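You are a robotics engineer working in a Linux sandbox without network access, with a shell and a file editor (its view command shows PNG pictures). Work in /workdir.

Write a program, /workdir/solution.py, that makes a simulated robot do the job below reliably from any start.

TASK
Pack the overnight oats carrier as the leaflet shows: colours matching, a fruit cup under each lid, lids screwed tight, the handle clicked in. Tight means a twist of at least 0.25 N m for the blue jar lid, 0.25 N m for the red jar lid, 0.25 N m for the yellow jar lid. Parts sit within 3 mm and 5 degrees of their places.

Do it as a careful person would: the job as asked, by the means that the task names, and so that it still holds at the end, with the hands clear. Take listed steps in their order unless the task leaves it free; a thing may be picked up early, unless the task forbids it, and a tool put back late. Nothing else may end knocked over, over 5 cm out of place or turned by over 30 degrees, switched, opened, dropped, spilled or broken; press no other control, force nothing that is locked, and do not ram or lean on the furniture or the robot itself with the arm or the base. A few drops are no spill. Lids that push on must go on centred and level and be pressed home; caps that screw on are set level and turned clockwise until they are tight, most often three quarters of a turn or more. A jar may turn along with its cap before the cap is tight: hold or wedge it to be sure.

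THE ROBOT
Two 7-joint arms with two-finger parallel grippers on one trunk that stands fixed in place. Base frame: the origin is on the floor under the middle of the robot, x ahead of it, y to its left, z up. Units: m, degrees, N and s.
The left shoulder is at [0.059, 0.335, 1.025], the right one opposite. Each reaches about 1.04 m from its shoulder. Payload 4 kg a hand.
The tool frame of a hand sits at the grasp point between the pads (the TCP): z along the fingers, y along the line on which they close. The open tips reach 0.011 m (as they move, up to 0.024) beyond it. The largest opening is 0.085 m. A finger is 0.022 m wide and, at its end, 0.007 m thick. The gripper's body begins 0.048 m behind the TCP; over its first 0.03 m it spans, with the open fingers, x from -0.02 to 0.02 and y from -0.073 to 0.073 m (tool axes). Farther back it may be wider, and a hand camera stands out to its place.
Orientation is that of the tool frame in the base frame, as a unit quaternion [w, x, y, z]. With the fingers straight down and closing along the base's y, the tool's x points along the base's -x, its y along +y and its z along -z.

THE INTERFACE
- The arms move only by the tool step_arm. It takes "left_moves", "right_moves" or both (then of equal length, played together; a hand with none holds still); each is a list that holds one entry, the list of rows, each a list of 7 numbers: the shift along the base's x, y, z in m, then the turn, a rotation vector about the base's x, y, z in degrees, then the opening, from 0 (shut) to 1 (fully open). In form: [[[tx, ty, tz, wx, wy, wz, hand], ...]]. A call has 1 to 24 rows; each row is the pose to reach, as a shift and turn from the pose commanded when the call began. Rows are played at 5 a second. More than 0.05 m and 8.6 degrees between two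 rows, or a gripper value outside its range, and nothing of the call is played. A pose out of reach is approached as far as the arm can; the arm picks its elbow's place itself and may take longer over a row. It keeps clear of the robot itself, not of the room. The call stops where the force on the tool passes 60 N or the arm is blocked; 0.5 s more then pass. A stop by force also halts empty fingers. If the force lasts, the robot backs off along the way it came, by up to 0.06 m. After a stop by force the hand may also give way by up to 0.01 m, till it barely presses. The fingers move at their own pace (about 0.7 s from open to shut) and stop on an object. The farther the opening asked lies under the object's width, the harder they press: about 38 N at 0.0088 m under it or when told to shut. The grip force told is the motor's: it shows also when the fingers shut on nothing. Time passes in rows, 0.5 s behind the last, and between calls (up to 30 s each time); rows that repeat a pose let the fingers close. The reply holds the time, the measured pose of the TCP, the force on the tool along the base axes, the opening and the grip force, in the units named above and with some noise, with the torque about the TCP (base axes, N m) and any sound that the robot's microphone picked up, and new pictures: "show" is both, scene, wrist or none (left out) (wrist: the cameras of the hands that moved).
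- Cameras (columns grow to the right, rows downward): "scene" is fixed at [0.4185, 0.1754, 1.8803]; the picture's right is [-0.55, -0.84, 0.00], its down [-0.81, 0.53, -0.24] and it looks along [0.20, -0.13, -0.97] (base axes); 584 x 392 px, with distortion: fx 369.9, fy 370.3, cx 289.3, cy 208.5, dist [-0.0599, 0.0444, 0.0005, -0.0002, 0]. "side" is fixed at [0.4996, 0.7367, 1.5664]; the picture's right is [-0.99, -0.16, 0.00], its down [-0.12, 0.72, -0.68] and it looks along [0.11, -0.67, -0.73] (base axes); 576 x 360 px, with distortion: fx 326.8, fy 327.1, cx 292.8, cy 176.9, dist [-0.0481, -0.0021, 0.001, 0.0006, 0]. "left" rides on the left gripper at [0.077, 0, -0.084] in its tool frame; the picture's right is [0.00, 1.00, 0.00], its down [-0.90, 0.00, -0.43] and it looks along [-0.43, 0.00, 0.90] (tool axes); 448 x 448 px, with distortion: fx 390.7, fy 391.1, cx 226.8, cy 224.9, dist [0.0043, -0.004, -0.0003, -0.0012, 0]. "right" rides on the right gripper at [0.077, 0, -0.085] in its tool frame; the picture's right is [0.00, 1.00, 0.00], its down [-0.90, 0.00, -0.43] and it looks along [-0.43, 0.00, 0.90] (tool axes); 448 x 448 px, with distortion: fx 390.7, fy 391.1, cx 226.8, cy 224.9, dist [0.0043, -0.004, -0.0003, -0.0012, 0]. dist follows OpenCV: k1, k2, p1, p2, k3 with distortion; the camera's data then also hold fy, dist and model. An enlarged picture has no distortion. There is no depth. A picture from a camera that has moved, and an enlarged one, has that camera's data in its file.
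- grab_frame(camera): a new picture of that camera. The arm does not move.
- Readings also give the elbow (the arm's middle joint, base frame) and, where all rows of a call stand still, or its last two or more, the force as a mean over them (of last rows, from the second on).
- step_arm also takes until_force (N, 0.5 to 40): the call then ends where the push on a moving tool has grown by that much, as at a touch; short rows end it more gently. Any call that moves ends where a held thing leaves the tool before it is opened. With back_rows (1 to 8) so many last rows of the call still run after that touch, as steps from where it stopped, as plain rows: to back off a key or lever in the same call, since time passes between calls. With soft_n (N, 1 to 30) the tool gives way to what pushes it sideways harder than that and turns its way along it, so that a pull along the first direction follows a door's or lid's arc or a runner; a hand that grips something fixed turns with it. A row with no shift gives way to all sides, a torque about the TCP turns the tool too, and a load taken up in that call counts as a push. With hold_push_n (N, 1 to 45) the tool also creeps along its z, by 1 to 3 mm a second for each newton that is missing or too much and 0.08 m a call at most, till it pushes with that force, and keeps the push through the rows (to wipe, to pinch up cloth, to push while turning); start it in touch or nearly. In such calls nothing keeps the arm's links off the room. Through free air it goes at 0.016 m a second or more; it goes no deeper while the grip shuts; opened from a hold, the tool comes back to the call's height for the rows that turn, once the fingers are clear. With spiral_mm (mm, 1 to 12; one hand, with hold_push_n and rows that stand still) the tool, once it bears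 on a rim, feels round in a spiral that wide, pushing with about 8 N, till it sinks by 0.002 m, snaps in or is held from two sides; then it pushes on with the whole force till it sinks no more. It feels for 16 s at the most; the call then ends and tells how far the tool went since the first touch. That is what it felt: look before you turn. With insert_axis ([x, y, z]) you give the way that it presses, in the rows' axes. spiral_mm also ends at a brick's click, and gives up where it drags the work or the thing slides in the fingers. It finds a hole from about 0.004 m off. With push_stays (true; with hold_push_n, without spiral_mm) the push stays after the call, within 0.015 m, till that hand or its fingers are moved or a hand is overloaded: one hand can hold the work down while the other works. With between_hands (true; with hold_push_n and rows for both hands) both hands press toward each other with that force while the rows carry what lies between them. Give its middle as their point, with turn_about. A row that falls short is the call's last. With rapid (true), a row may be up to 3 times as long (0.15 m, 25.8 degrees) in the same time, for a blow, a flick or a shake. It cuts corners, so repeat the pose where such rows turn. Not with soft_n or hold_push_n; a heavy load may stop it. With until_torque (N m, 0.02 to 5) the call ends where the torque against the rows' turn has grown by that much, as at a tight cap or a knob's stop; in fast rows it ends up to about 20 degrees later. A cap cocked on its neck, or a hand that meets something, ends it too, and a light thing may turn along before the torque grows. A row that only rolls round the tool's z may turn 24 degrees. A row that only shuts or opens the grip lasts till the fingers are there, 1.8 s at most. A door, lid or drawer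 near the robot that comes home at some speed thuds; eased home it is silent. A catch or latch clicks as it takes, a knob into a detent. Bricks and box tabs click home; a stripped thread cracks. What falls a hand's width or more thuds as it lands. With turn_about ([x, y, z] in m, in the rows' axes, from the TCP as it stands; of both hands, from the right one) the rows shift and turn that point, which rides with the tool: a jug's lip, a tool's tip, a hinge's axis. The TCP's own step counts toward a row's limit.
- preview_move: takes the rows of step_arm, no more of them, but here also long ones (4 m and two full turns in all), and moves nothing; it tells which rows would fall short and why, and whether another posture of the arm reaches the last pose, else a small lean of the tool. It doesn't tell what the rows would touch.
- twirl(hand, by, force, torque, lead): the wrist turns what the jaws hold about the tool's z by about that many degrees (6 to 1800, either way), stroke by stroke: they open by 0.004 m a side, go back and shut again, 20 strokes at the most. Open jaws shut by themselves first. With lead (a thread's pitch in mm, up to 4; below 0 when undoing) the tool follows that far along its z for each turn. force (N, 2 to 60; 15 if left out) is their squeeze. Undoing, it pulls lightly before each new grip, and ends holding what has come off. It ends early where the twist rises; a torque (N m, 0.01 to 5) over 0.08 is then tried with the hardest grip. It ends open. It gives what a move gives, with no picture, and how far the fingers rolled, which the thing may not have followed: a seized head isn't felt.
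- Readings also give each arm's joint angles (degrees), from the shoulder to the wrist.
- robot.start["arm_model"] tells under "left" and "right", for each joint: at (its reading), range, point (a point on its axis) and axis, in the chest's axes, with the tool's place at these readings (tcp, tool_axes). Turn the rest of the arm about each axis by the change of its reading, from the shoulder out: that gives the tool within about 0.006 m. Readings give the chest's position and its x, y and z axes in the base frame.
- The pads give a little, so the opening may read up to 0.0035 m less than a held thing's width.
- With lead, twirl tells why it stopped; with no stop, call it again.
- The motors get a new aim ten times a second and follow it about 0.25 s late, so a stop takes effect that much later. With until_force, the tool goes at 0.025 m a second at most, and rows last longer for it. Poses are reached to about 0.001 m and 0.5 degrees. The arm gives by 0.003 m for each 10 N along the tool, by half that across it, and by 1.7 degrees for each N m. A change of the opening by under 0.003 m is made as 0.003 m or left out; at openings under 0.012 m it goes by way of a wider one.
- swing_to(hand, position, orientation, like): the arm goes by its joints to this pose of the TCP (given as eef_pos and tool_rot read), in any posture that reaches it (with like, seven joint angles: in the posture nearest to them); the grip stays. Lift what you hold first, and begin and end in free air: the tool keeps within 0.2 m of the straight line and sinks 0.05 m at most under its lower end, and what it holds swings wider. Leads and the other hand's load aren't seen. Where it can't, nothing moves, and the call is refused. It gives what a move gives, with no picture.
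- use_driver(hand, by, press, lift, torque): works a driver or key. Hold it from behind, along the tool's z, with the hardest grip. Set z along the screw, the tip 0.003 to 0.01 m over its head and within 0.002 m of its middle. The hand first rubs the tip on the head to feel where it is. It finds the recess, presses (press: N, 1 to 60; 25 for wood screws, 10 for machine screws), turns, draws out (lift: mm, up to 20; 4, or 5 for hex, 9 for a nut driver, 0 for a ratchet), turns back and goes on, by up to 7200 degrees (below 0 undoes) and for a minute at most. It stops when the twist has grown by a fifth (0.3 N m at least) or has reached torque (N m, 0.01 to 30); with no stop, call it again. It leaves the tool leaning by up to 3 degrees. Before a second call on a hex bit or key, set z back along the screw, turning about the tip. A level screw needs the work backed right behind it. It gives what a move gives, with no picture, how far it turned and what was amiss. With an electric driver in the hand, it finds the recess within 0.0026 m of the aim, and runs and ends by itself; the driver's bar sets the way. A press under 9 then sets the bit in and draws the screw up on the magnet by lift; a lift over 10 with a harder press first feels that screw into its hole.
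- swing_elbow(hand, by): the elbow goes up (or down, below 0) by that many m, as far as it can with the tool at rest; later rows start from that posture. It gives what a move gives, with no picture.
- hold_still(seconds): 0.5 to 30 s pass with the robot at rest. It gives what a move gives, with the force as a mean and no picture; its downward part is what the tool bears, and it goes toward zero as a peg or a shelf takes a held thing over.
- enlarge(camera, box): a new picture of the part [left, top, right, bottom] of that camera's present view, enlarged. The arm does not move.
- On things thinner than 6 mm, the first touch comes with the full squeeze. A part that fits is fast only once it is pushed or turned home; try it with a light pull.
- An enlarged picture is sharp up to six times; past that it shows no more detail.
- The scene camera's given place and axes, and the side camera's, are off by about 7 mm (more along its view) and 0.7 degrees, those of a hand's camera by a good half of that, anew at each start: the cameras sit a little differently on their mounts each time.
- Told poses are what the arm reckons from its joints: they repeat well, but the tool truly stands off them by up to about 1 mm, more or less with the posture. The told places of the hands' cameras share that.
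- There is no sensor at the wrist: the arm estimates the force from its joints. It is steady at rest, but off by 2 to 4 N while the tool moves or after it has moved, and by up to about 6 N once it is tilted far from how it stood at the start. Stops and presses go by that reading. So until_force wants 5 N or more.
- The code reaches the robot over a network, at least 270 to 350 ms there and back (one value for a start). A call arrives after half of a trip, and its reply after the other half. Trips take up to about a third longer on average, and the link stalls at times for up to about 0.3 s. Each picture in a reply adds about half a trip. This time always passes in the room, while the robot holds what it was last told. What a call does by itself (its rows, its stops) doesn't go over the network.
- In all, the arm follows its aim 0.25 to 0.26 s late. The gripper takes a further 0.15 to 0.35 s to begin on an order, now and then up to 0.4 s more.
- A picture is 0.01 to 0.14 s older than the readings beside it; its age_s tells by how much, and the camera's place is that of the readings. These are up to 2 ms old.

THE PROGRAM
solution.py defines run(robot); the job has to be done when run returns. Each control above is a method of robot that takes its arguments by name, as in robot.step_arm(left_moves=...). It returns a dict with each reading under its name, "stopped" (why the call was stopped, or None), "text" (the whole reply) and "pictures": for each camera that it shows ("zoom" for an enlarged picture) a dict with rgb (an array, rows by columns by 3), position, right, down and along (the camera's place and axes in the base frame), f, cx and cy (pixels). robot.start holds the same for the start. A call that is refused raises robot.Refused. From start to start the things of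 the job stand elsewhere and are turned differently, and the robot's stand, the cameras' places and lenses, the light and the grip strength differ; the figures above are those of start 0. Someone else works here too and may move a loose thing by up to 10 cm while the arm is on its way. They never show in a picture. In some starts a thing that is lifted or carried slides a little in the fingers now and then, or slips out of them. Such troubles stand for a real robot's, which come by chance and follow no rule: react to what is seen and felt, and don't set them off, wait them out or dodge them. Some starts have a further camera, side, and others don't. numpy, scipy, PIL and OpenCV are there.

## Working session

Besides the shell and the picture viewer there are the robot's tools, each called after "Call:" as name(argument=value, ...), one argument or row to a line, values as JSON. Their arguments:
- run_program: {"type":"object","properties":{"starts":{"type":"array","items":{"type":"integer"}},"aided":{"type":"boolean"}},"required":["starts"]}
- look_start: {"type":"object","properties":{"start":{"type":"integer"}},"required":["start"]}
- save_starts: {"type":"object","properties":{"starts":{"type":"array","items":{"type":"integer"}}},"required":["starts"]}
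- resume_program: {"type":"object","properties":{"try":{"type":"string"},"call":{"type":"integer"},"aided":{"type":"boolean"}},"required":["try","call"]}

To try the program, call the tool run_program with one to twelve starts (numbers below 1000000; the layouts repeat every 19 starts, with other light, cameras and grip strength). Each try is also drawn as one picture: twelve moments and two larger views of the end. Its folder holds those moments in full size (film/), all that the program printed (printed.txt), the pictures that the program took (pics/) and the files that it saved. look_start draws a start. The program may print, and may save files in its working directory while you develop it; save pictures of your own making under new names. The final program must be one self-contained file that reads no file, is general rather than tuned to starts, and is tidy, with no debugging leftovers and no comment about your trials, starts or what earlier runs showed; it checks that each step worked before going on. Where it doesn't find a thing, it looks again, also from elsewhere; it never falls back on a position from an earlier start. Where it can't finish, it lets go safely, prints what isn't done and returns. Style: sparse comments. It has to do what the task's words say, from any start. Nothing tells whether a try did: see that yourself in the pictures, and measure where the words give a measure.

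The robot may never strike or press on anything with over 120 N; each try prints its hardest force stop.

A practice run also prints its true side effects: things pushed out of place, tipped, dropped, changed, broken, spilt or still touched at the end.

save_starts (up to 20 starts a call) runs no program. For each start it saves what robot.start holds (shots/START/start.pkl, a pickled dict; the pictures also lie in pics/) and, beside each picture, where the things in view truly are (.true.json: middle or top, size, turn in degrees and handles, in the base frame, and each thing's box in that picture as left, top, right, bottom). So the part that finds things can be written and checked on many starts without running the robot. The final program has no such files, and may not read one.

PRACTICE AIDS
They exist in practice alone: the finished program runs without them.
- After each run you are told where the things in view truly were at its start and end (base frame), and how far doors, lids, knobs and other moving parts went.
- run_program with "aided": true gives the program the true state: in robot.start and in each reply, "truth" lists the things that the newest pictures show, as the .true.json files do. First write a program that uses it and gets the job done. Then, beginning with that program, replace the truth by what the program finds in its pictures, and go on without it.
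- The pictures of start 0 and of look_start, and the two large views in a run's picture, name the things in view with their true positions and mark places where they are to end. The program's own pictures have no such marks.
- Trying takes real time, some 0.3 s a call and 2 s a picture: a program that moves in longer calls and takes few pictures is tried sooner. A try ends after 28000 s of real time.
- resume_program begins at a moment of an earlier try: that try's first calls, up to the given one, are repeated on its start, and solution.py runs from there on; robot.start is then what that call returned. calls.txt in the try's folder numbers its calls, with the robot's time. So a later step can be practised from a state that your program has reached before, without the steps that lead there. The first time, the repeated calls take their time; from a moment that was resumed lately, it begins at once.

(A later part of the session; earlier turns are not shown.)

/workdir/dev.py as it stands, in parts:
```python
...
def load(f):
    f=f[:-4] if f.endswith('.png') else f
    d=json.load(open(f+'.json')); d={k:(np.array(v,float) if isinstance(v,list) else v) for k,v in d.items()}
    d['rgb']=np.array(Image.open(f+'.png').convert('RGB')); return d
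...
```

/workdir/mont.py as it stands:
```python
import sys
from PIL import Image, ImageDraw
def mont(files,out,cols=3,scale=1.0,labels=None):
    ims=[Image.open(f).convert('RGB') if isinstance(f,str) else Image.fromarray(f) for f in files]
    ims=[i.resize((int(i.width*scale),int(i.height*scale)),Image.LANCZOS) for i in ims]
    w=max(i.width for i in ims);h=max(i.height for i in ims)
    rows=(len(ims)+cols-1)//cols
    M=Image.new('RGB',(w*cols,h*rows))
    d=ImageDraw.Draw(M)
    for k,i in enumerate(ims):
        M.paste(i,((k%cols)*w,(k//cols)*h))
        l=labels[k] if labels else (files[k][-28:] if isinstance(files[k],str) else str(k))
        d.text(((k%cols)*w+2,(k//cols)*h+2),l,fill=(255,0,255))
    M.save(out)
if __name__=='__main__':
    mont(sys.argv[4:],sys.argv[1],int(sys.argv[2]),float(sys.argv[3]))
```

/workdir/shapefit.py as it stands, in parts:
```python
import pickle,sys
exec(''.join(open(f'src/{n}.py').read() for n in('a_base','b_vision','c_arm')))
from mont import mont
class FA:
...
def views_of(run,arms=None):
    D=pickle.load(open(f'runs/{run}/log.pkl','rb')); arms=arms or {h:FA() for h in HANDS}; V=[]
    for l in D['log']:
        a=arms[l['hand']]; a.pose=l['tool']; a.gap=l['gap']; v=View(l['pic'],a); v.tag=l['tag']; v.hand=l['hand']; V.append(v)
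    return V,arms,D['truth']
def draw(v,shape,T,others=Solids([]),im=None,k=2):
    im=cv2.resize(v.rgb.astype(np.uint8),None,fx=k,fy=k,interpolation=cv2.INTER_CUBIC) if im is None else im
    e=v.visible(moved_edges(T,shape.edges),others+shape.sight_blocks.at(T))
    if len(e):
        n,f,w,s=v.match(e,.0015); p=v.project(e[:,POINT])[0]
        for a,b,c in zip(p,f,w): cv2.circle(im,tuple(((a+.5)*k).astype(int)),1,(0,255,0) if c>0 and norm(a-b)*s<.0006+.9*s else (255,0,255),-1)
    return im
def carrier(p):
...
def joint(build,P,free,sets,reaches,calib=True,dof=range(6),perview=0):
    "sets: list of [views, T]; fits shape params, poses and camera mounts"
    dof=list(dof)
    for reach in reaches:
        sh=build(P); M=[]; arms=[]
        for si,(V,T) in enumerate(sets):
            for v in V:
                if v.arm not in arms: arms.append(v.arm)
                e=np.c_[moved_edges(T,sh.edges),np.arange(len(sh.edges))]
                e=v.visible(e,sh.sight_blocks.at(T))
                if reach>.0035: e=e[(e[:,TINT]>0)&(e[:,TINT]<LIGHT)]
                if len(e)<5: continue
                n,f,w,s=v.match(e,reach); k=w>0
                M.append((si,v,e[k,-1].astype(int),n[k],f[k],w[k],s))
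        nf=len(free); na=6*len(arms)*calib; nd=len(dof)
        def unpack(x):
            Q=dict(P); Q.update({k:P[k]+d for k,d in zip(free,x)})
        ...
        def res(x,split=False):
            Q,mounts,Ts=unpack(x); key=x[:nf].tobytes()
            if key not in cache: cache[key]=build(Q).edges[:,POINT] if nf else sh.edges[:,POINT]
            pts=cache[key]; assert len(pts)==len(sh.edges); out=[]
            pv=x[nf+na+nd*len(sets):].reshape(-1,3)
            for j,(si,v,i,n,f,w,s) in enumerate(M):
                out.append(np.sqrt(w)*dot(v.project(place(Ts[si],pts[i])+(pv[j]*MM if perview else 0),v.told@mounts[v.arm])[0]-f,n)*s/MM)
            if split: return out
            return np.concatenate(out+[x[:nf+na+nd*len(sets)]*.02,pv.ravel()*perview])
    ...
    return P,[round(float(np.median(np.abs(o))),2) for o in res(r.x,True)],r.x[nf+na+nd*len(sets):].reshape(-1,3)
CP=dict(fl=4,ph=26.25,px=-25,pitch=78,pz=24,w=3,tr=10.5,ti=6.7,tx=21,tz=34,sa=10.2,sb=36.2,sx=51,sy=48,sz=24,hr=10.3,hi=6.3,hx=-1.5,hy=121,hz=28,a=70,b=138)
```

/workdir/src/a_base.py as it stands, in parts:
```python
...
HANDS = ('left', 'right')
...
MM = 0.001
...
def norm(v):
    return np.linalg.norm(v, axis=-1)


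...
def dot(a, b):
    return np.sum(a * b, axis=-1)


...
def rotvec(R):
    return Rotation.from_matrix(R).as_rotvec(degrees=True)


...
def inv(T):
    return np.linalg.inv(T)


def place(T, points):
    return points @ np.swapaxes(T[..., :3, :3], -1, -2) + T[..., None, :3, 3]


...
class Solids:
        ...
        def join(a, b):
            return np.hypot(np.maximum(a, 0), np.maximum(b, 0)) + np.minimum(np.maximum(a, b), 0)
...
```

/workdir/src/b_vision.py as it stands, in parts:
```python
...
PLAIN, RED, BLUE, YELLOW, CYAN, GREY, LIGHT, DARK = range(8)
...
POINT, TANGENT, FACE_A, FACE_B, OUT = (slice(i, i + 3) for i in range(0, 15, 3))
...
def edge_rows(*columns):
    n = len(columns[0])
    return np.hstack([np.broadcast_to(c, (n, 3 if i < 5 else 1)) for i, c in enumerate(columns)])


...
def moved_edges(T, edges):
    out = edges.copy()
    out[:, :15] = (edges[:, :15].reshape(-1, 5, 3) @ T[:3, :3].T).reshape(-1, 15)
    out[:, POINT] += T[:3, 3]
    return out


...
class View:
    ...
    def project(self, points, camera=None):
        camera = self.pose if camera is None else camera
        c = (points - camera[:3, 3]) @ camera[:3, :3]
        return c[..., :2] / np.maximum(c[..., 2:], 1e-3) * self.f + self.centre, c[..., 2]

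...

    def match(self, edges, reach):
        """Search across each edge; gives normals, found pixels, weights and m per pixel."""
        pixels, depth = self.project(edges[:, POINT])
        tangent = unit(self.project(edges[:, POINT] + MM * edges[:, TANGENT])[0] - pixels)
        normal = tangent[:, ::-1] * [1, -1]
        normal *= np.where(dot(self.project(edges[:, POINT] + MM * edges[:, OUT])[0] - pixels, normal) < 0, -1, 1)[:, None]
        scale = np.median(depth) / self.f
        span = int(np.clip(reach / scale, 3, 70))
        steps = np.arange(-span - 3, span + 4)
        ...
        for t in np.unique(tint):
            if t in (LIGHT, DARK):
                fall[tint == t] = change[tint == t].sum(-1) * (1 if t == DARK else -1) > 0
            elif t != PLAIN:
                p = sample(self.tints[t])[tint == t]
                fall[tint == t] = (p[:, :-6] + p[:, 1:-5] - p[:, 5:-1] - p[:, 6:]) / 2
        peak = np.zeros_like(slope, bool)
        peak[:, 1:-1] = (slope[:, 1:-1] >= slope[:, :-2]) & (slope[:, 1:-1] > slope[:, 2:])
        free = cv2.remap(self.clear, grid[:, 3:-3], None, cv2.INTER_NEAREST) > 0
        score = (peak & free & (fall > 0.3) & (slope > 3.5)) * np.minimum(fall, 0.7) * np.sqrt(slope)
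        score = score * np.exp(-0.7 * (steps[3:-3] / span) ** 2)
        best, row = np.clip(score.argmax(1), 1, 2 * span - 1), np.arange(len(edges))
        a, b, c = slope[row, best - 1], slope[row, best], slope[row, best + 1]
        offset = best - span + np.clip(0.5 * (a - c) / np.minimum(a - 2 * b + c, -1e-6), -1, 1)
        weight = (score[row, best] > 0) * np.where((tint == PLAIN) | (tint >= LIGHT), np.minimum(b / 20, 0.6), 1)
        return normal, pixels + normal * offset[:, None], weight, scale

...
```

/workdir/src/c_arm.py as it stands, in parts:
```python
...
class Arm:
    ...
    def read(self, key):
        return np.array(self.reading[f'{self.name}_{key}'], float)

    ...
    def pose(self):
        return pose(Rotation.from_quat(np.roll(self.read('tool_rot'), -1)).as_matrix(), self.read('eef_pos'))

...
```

View /workdir/v/a.png

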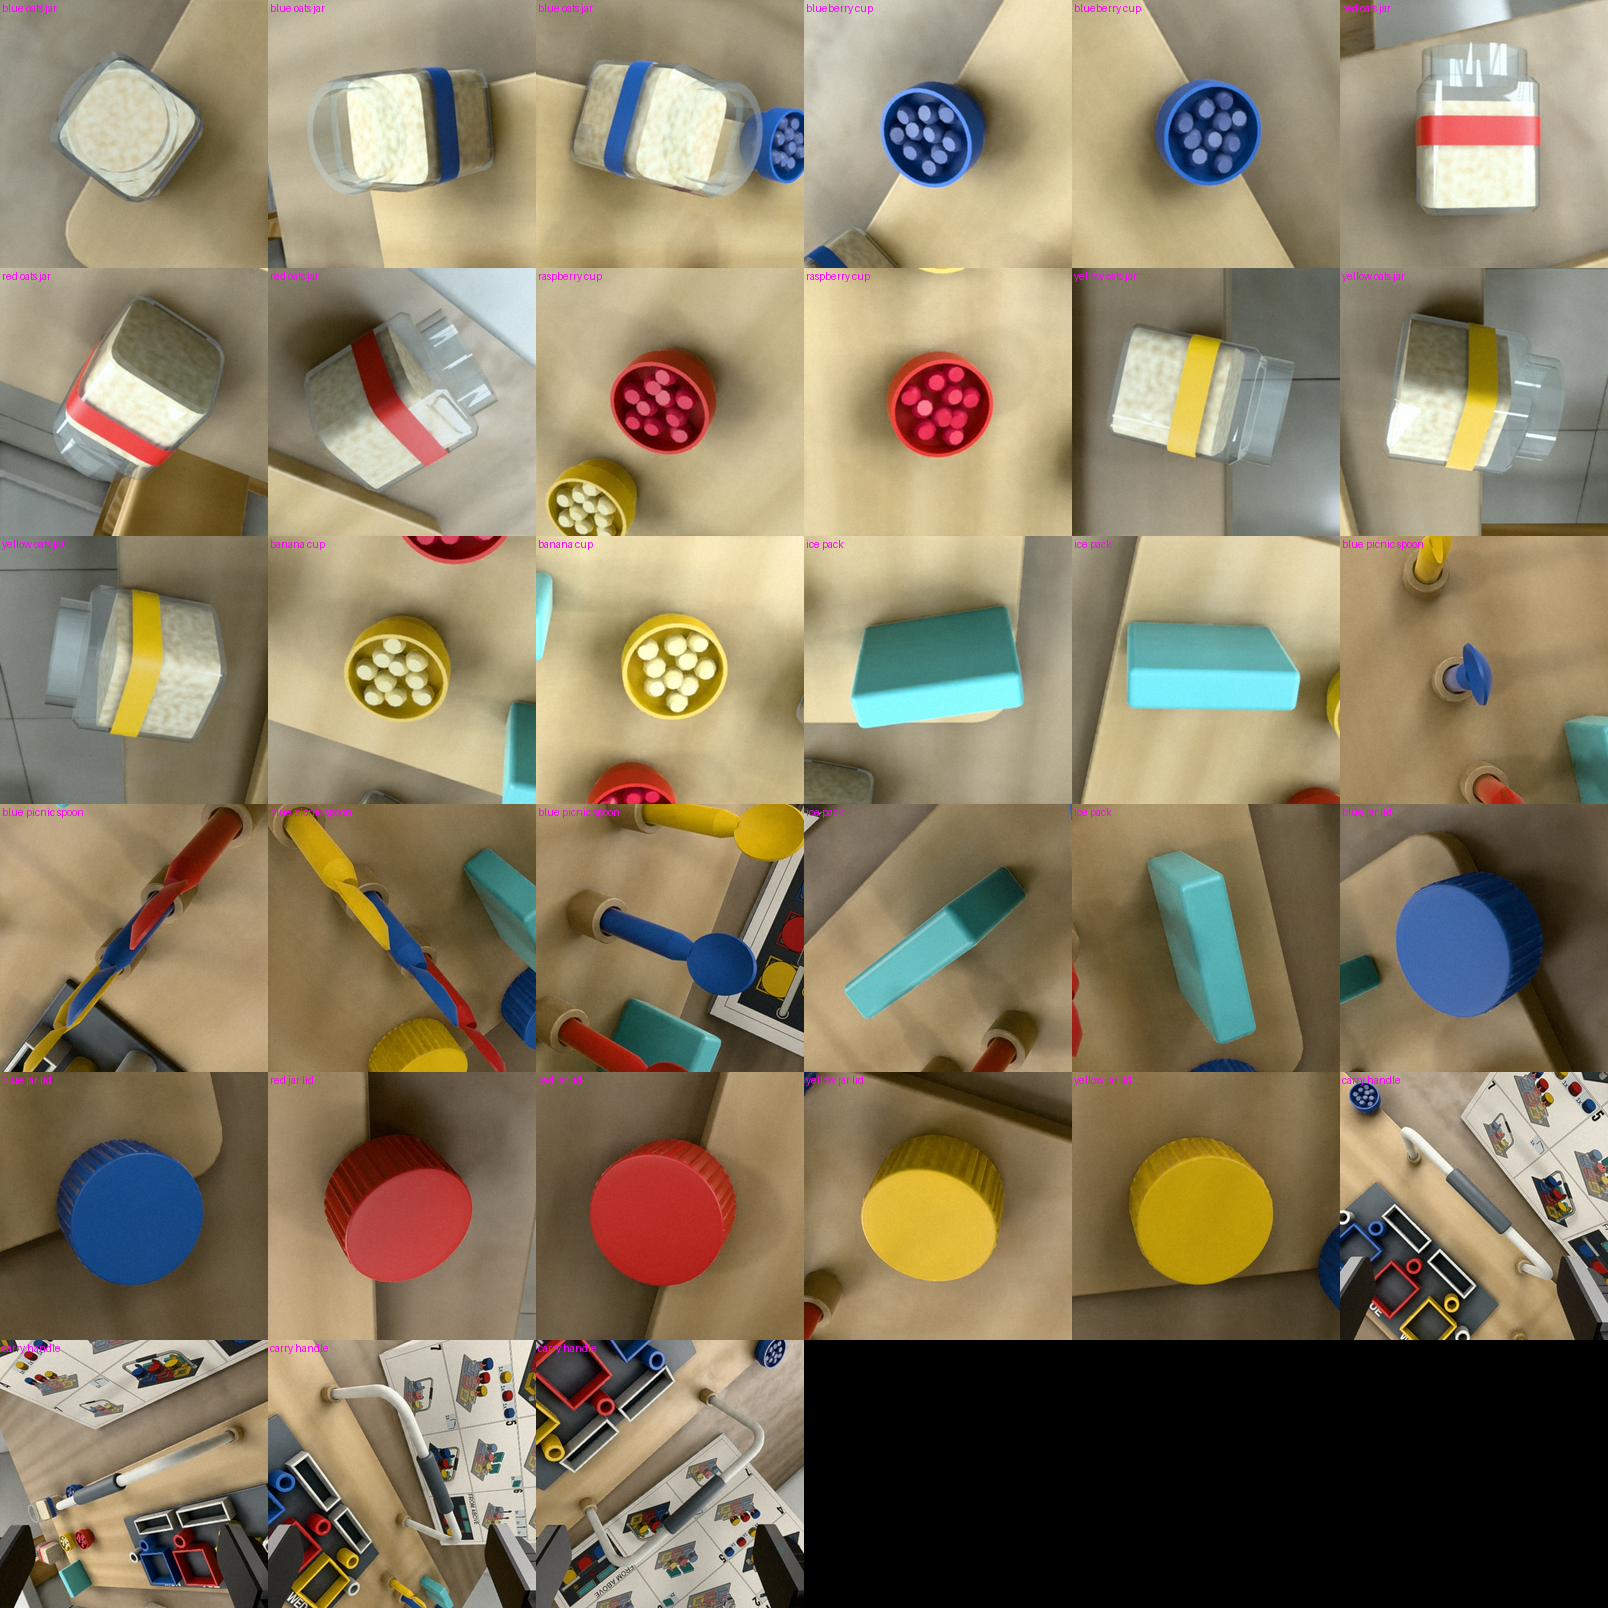

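View /workdir/v/b.png

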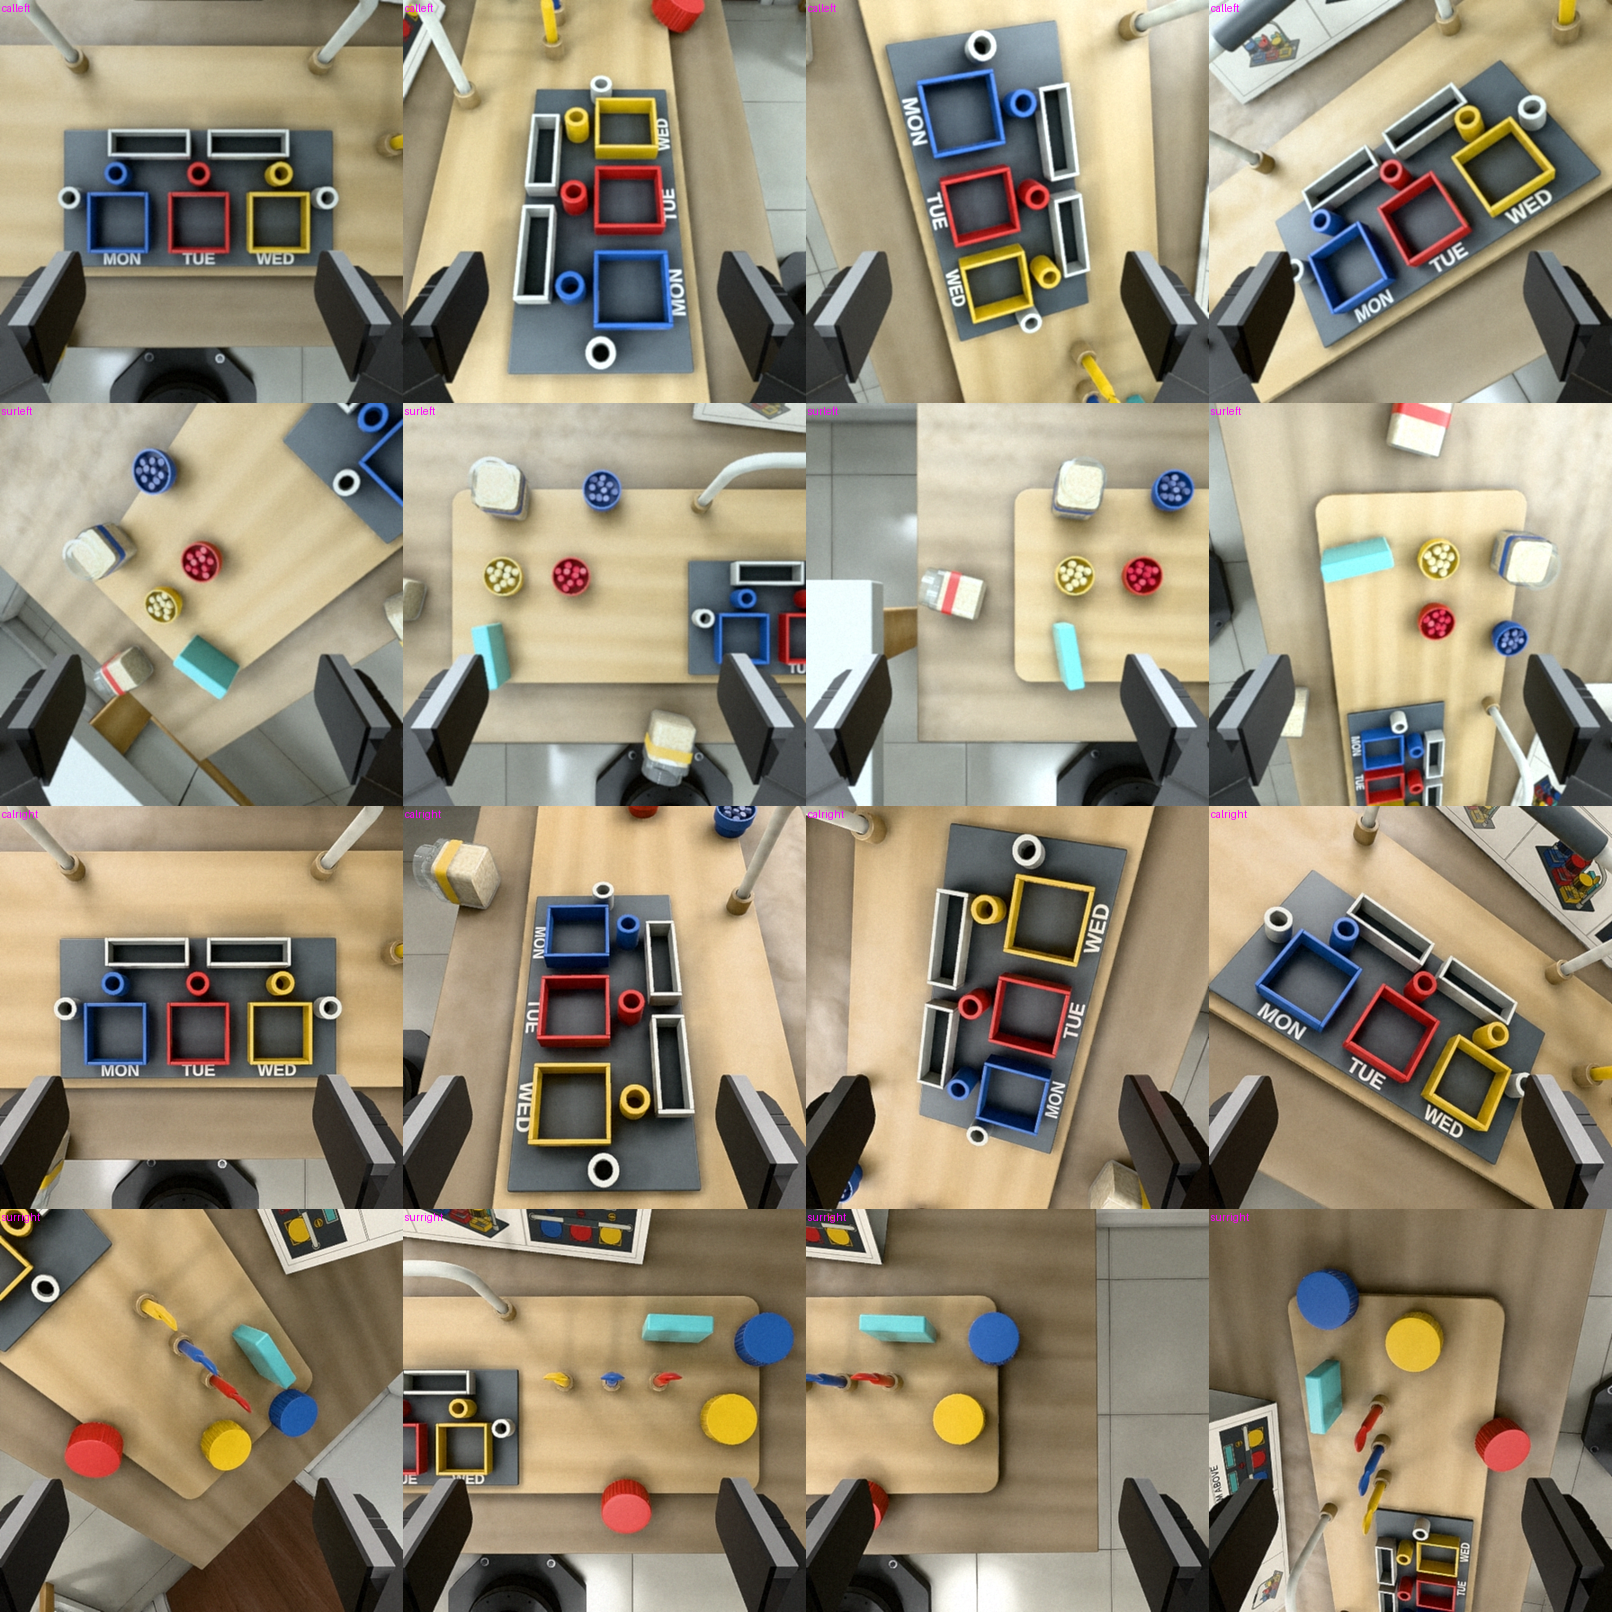

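```bash
cd /workdir && cat > t3.py <<'E'
from shapefit import *
ims=[]
for s,i in((0,4),(10,1),(15,12),(2,8)):
    V,arms,tr=views_of(f'007_start{s}'); v=V[i]; D=pickle.load(open(f'runs/007_start{s}/log.pkl','rb'))
    rgb=D['log'][i]['pic']['rgb']; print(v.f,v.centre,v.gap,(inv(v.tool)@v.told).round(4)[:3].ravel())
    im=(255*(rgb/255.)**.6).astype(np.uint8)
    k=4; im=cv2.resize(im[260:448,0:110] if s in(0,15) else im[260:448,338:448],None,fx=k,fy=k,interpolation=cv2.INTER_CUBIC); ims.append(im)
mont(ims,'v/a.png',4)
E
python3 t3.py
```

```text
390.9 [226.1 224.6] 0.0853 [-5.000e-04 -9.018e-01 -4.323e-01  7.670e-02  1.000e+00  1.100e-03
 -3.700e-03  5.000e-04  3.800e-03 -4.324e-01  9.017e-01 -8.460e-02]
390.9 [226.1 224.6] 0.0852 [ 2.500e-03 -9.016e-01 -4.324e-01  7.740e-02  1.000e+00  4.000e-04
  5.100e-03 -3.000e-04 -4.400e-03 -4.324e-01  9.017e-01 -8.460e-02]
390.9 [226.1 224.6] 0.0853 [-3.700e-03 -9.024e-01 -4.310e-01  7.640e-02  1.000e+00 -5.700e-03
  3.300e-03 -5.000e-04 -5.500e-03 -4.309e-01  9.023e-01 -8.470e-02]
390.9 [226.1 224.6] 0.0853 [ 0.0029 -0.9045 -0.4266  0.0767  1.      0.004  -0.0016 -0.001   0.0032
 -0.4266  0.9045 -0.0856]
```

View /workdir/v/a.png

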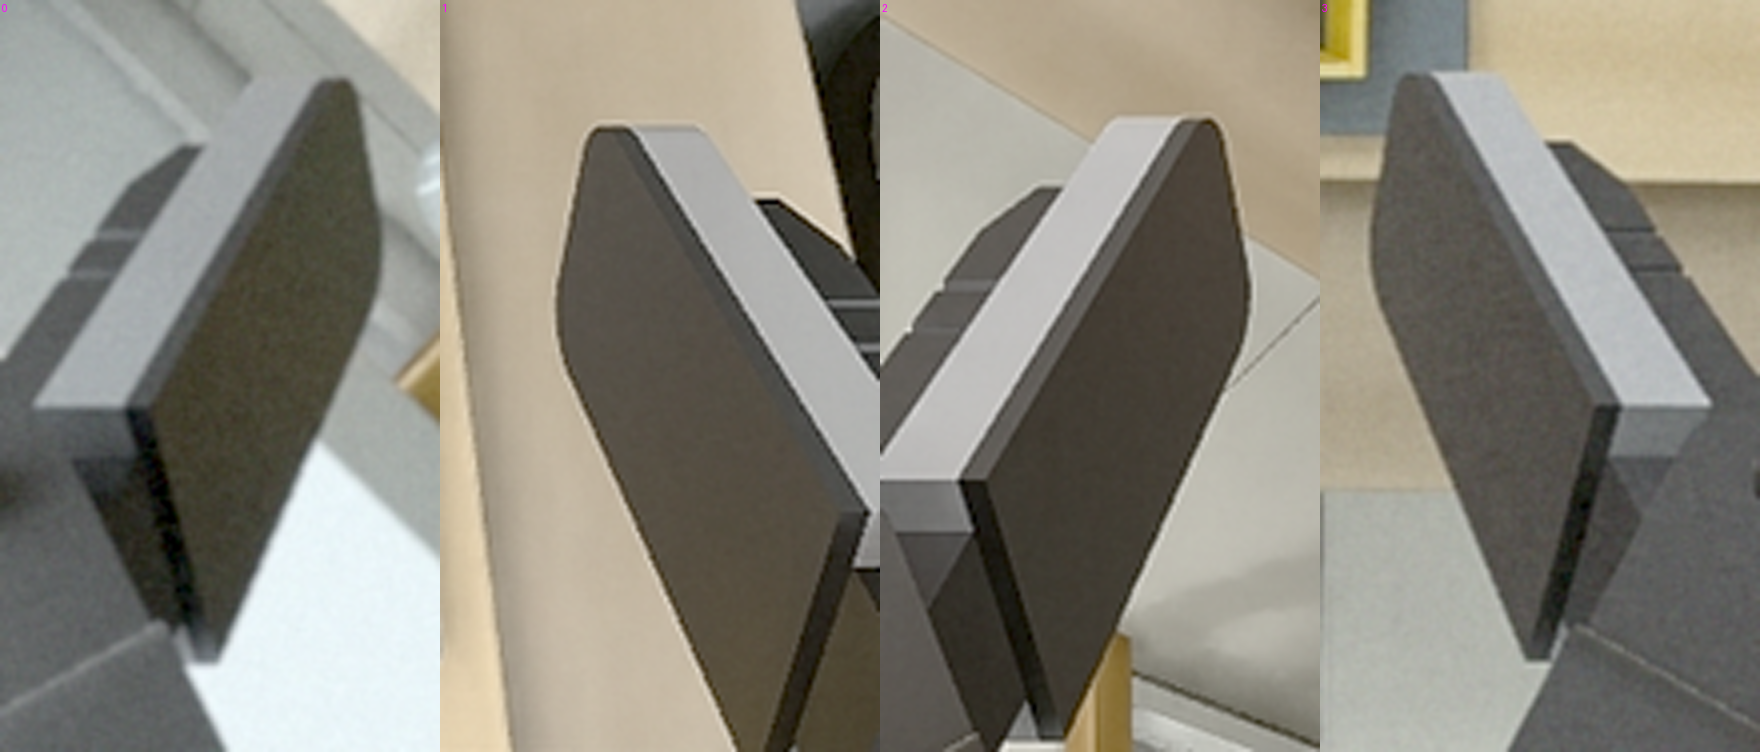

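```bash
cd /workdir && python3 - <<'E'
s=open('src/b_vision.py').read()
s=s.replace("def match(self, edges, reach):","def match(self, edges, reach, on_hand=False):")
s=s.replace("free = cv2.remap(self.clear, grid[:, 3:-3], None, cv2.INTER_NEAREST) > 0","free = (cv2.remap(self.clear, grid[:, 3:-3], None, cv2.INTER_NEAREST) > 0) | on_hand")
open('src/b_vision.py','w').write(s)
s=open('shapefit.py').read()
s=s.replace("""exec(''.join(open(f'src/{n}.py').read() for n in('a_base','b_vision','c_arm')))""",
"""import glob
MEMO=[];POS=[None]
def memo(c):
    if POS[0] is None: MEMO.append(c); return c
    POS[0]+=1; return MEMO[POS[0]-1]
SRC=''.join(open(f).read() for f in sorted(glob.glob('src/*.py')))
SRC=SRC.replace("counts = np.maximum(1, np.round(norm(sides) / step)).astype(int)","counts = memo(np.maximum(1, np.round(norm(sides) / step)).astype(int))").replace("n = max(2, round((z1 - z0) / step))","n = memo(max(2, round((z1 - z0) / step)))")
exec(SRC)
def first(build,P):
    MEMO.clear(); POS[0]=None; return build(P)
def again(build,P):
    POS[0]=0; r=build(P); POS[0]=None; return r
def pads(p,gap):
    w,tip,r,g=p['fw']*MM,p['ft']*MM,p['fr']*MM,gap/2+p['fg']*MM
    a=np.radians(np.linspace(5,175,18)); n=np.c_[np.cos(a),0*a,np.sin(a)]
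    c=np.c_[np.sign(n[:,0])*(w-r),0*a,tip-r+0*a]+r*n
    c,n=c[5:],n[5:]
    zs=np.linspace(-22*MM,tip-r,14); xs=np.linspace(r-w,w-r,5)
    c=np.vstack([c,np.c_[0*zs-w,0*zs,zs],np.c_[xs,0*xs,0*xs+tip]]); n=np.vstack([n,np.tile(-X,(14,1)),np.tile(Z,(5,1))])
    return np.vstack([edge_rows(c+s*g*Y,np.cross(n,Y),n,-s*Y,n,DARK,0) for s in(1,-1)])""")
s=s.replace("sh=build(P); M=[]; arms=[]","sh=first(build,P); M=[]; arms=[]; F=[]")
s=s.replace("                e=np.c_[moved_edges(T,sh.edges),np.arange(len(sh.edges))]","""                if calib:
                    e=moved_edges(v.tool,pads(P,v.gap)); n,f,w,s=v.match(e,reach,True); k=np.flatnonzero((w>0)&np.all(abs(f-224)<220,1)); F.append((v,k,n[k],f[k],w[k],s))
                e=np.c_[moved_edges(T,sh.edges),np.arange(len(sh.edges))]""")
s=s.replace("build(Q).edges[:,POINT] if nf","again(build,Q).edges[:,POINT] if nf")
s=s.replace("            if split: return out","""            for v,k,n,f,w,s in F:
                out.append(np.sqrt(w)*dot(v.project(place(v.tool,pads(Q,v.gap)[k,POINT]),v.told@mounts[v.arm])[0]-f,n)*s/MM)
            if split: return out""")
s=s.replace("CP=dict(","CP=dict(fw=11,ft=11,fr=6,fg=0,")
open('shapefit.py','w').write(s)
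E
cat > t1.py <<'E'
from shapefit import *
np.set_printoptions(suppress=True,linewidth=200)
sets=[];AR={}
for s,y0 in((0,-.05),(10,.1),(15,.05),(2,0)):
    V,arms,tr=views_of(f'007_start{s}'); V=[v for v in V if v.tag=='cal']; AR[s]=arms
    S=[[V,pose(np.eye(3),(.661,y0,.754))]]
    P,r,_=joint(carrier,CP,[],S,(.009,.009,.005,.003,.0015),dof=(0,1,2,5)); sets+=S
    print(s,r,S[0][1][:3,3].round(4),rotvec(S[0][1][:3,:3]).round(2),[(np.round(a.mount[:3,3]/MM,1),rotvec(a.mount[:3,:3]).round(2)) for a in arms.values()])
ims=[]
for i,j in ((0,0),(1,1),(2,7),(3,2)):
    v=sets[i][0][j]; im=draw(v,carrier(P),sets[i][1])
    for a in v.project(place(v.tool,pads(P,v.gap)[:,POINT]))[0]: cv2.circle(im,tuple(((a+.5)*2).astype(int)),1,(255,0,0),-1)
    ims.append(im)
mont(ims,'v/a.png',2)
pickle.dump(({s:{h:a.mount for h,a in arms.items()} for s,arms in AR.items()},[s[1] for s in sets]),open('mounts.pkl','wb'))
E
time python3 t1.py
```

```text
0 [0.33, 0.35, 0.52, 0.51, 0.18, 0.25, 0.3, 1.02, 0.52, 0.2, 0.15, 0.67, 0.63, 0.43, 0.3, 0.48] [ 0.6626 -0.0497  0.7548] [ 0.    0.   -0.35] [(array([ 0.4,  1.8, -6.2]), array([-0.34,  0.47,  0.36])), (array([ 5.2, -0.3,  0.2]), array([ 0.05, -0.08,  0.52]))]
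10 [0.23, 0.25, 0.31, 0.22, 0.24, 0.2, 0.27, 0.29, 0.33, 0.28, 0.64, 0.13, 0.51, 0.21] [0.6622 0.1006 0.7565] [0.   0.   0.04] [(array([-0.9,  0.5,  1.2]), array([-0.2 , -0.18,  0.01])), (array([0. , 0.7, 9.3]), array([-0.07,  0.38, -0.31]))]
15 [0.37, 0.26, 0.5, 0.33, 0.16, 0.21, 0.3, 0.39, 0.22, 0.21, 0.21, 0.25, 0.42, 0.6, 0.38, 0.2] [0.6621 0.0505 0.7559] [0.   0.   0.03] [(array([-2.3, -3.4, -7.1]), array([-0.53, -0.09,  0.23])), (array([ 1.7, -0.5, -3. ]), array([-0.28, -0.44, -0.21]))]
2 [0.34, 0.25, 0.45, 0.33, 0.29, 0.29, 0.26, 0.26, 0.42, 0.39, 0.34, 0.25, 0.37, 0.47, 0.24, 0.4] [0.6636 0.0004 0.7554] [0.   0.   0.25] [(array([ 0.2, -1.1,  4.3]), array([-0.07, -0.06, -0.26])), (array([ 1.8,  2.4, -7.6]), array([-0.46, -0.33, -0.51]))]
real	0m8.468s
user	0m13.213s
sys	0m0.398s
```

View /workdir/v/a.png

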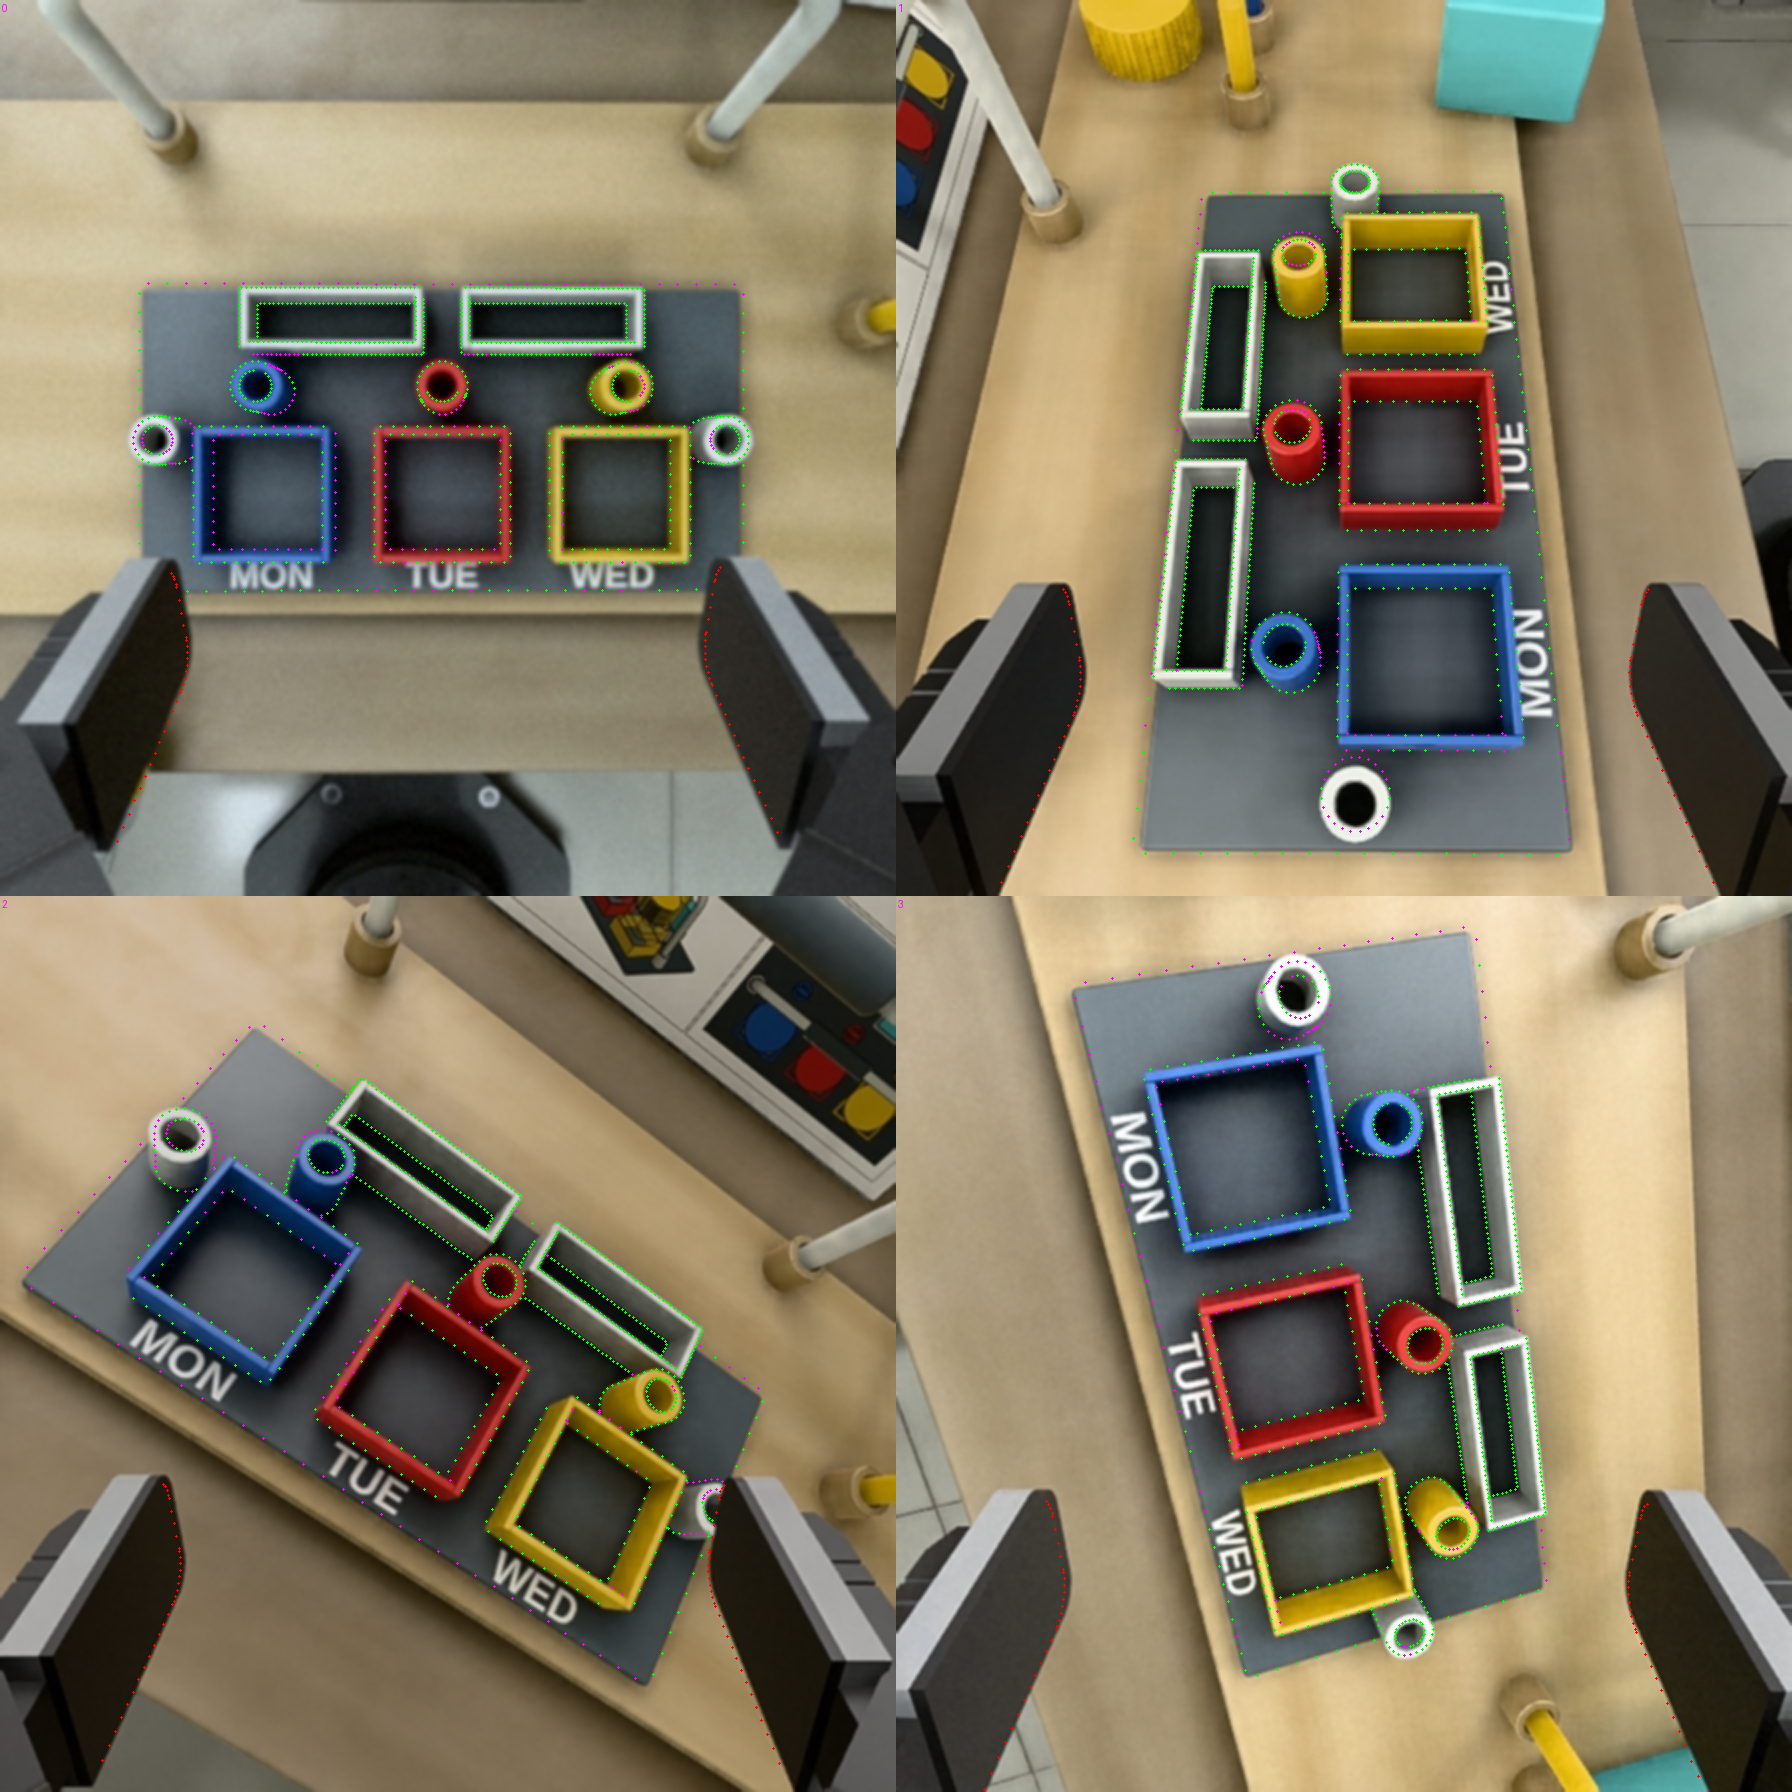

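```bash
cd /workdir && cat > t4.py <<'E'
from shapefit import *
np.set_printoptions(suppress=True,linewidth=200)
MO,TS=pickle.load(open('mounts.pkl','rb')); sets=[];AR={}
for s,T in zip((0,10,15,2),TS):
    arms={h:FA() for h in HANDS}
    for h in HANDS: arms[h].mount=MO[s][h]
    V,arms,tr=views_of(f'007_start{s}',arms); V=[v for v in V if v.tag=='cal']; AR[s]=arms; sets.append([V,T])
P=dict(CP,hy=123)
for it in range(2):
    P,r,pv=joint(carrier,P,[k for k in CP if k not in('fl','fw')]+['fl','fw'],sets,(.003,.002,.0015),perview=2,dof=(0,1,2,5))
    print({k:round(float(v),2) for k,v in P.items()},r,flush=True)
print(pv.round(1).T)
for (V,T),arms in zip(sets,AR.values()): print(T[:3,3].round(4),rotvec(T[:3,:3]).round(2),[(np.round(a.mount[:3,3]/MM,1),rotvec(a.mount[:3,:3]).round(2)) for a in arms.values()])
pickle.dump(({s:{h:a.mount for h,a in arms.items()} for s,arms in AR.items()},[s[1] for s in sets]),open('mounts2.pkl','wb'))
mont([draw(sets[i][0][j],carrier(P),sets[i][1]) for i,j in((0,0),(1,1),(2,7),(3,2))],'v/a.png',2)
E
time python3 t4.py
```

```text
{'fw': 11.22, 'ft': 11.34, 'fr': 5.71, 'fg': 0.32, 'fl': 6.55, 'ph': 26.25, 'px': -25.89, 'pitch': 78.2, 'pz': 26.03, 'w': 3.02, 'tr': 10.53, 'ti': 6.59, 'tx': 21.25, 'tz': 33.79, 'sa': 10.15, 'sb': 36.24, 'sx': 51.26, 'sy': 48.12, 'sz': 26.13, 'hr': 10.54, 'hi': 6.36, 'hx': -1.85, 'hy': 124.28, 'hz': 27.76, 'a': 71.95, 'b': 137.75} [0.19, 0.19, 0.12, 0.17, 0.1, 0.12, 0.08, 0.09, 0.08, 0.11, 0.09, 0.09, 0.09, 0.11, 0.08, 0.14, 0.11, 0.09, 0.09, 0.11, 0.1, 0.09, 0.07, 0.1, 0.08, 0.1, 0.09, 0.12, 0.12, 0.09, 0.09, 0.25, 0.27, 0.17, 0.6, 0.13, 0.54, 0.71, 0.08, 0.45, 0.13, 0.09, 0.52, 0.13, 0.54, 0.08, 0.2, 0.18, 0.15, 0.16, 0.15, 0.7, 0.38, 0.33, 0.24, 0.23, 0.37, 0.11, 0.2, 0.47, 0.31, 0.33]
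{'fw': 12.13, 'ft': 5.19, 'fr': 6.01, 'fg': 4.26, 'fl': 6.96, 'ph': 27.69, 'px': -27.35, 'pitch': 82.46, 'pz': 27.53, 'w': 3.17, 'tr': 11.1, 'ti': 6.95, 'tx': 22.37, 'tz': 35.69, 'sa': 10.7, 'sb': 38.22, 'sx': 54.01, 'sy': 50.75, 'sz': 27.62, 'hr': 11.11, 'hi': 6.71, 'hx': -2.0, 'hy': 131.06, 'hz': 29.32, 'a': 75.92, 'b': 145.2} [0.2, 0.19, 0.16, 0.18, 0.15, 0.17, 0.12, 0.19, 0.1, 0.13, 0.09, 0.1, 0.13, 0.11, 0.09, 0.13, 0.12, 0.1, 0.09, 0.09, 0.11, 0.09, 0.08, 0.09, 0.1, 0.1, 0.1, 0.12, 0.12, 0.1, 0.11, 0.25, 0.23, 0.17, 0.61, 0.17, 0.54, 0.65, 0.07, 0.45, 0.13, 0.1, 0.47, 0.18, 0.46, 0.08, 0.2, 0.16, 0.16, 0.15, 0.14, 0.66, 0.39, 0.36, 0.22, 0.18, 0.34, 0.09, 0.27, 0.48, 0.36, 0.42]
[[ 0.2 -0.1  0.5  0.2  0.1 -0.2 -1.1 -1.5 -0.   0.3 -0.2 -0.2  0.2 -0.5  0.3  0.3 -0.1  0.7  0.2 -0.1 -0.5 -0.   0.   0.3  0.   0.6 -0.3 -0.2  0.6 -0.3 -0.1]
 [ 0.1  0.7 -0.1 -0.6 -0.6  1.  -1.9  0.2  0.5  0.1 -0.  -0.1 -0.   0.  -0.4  0.2 -0.   0.2  0.3  0.  -0.1 -0.8 -0.3  0.3  0.6  0.  -0.4  0.2 -0.4 -0.  -0.1]
 [-1.1  0.   0.8  0.7 -1.3  1.3 -0.1 -0.1 -2.2  0.7 -0.  -2.1  0.2  0.2  0.  -1.8 -0.2  0.1  0.  -2.1  0.3  0.1  0.1 -1.1 -0.2  1.4  0.6 -2.   1.1 -0.2  0.2]]
[ 0.6634 -0.0496  0.7521] [ 0.    0.   -0.18] [(array([  0.1,   3.3, -26.5]), array([-0.09,  0.54,  0.16])), (array([  5.9,  -3.7, -17.6]), array([-0.33, -0.08,  0.38]))]
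[0.6627 0.1006 0.7526] [ 0.    0.   -0.03] [(array([ -0.9,   0.6, -16.8]), array([-0.18, -0.27,  0.09])), (array([ 0.3,  1. , -7.6]), array([-0.05,  0.4 , -0.25]))]
[0.6627 0.0506 0.7527] [ 0.    0.   -0.04] [(array([ -2.4,  -3.2, -26. ]), array([-0.42, -0.09,  0.32])), (array([  2.1,  -0.7, -21.5]), array([-0.27, -0.5 , -0.13]))]
[0.6638 0.0001 0.7523] [0.   0.   0.01] [(array([  0.7,  -0.1, -14.6]), array([ 0.07, -0.09, -0.02])), (array([  2.3,   2.6, -26.8]), array([-0.51, -0.34, -0.28]))]
real	1m42.249s
user	1m53.651s
sys	0m3.747s
```

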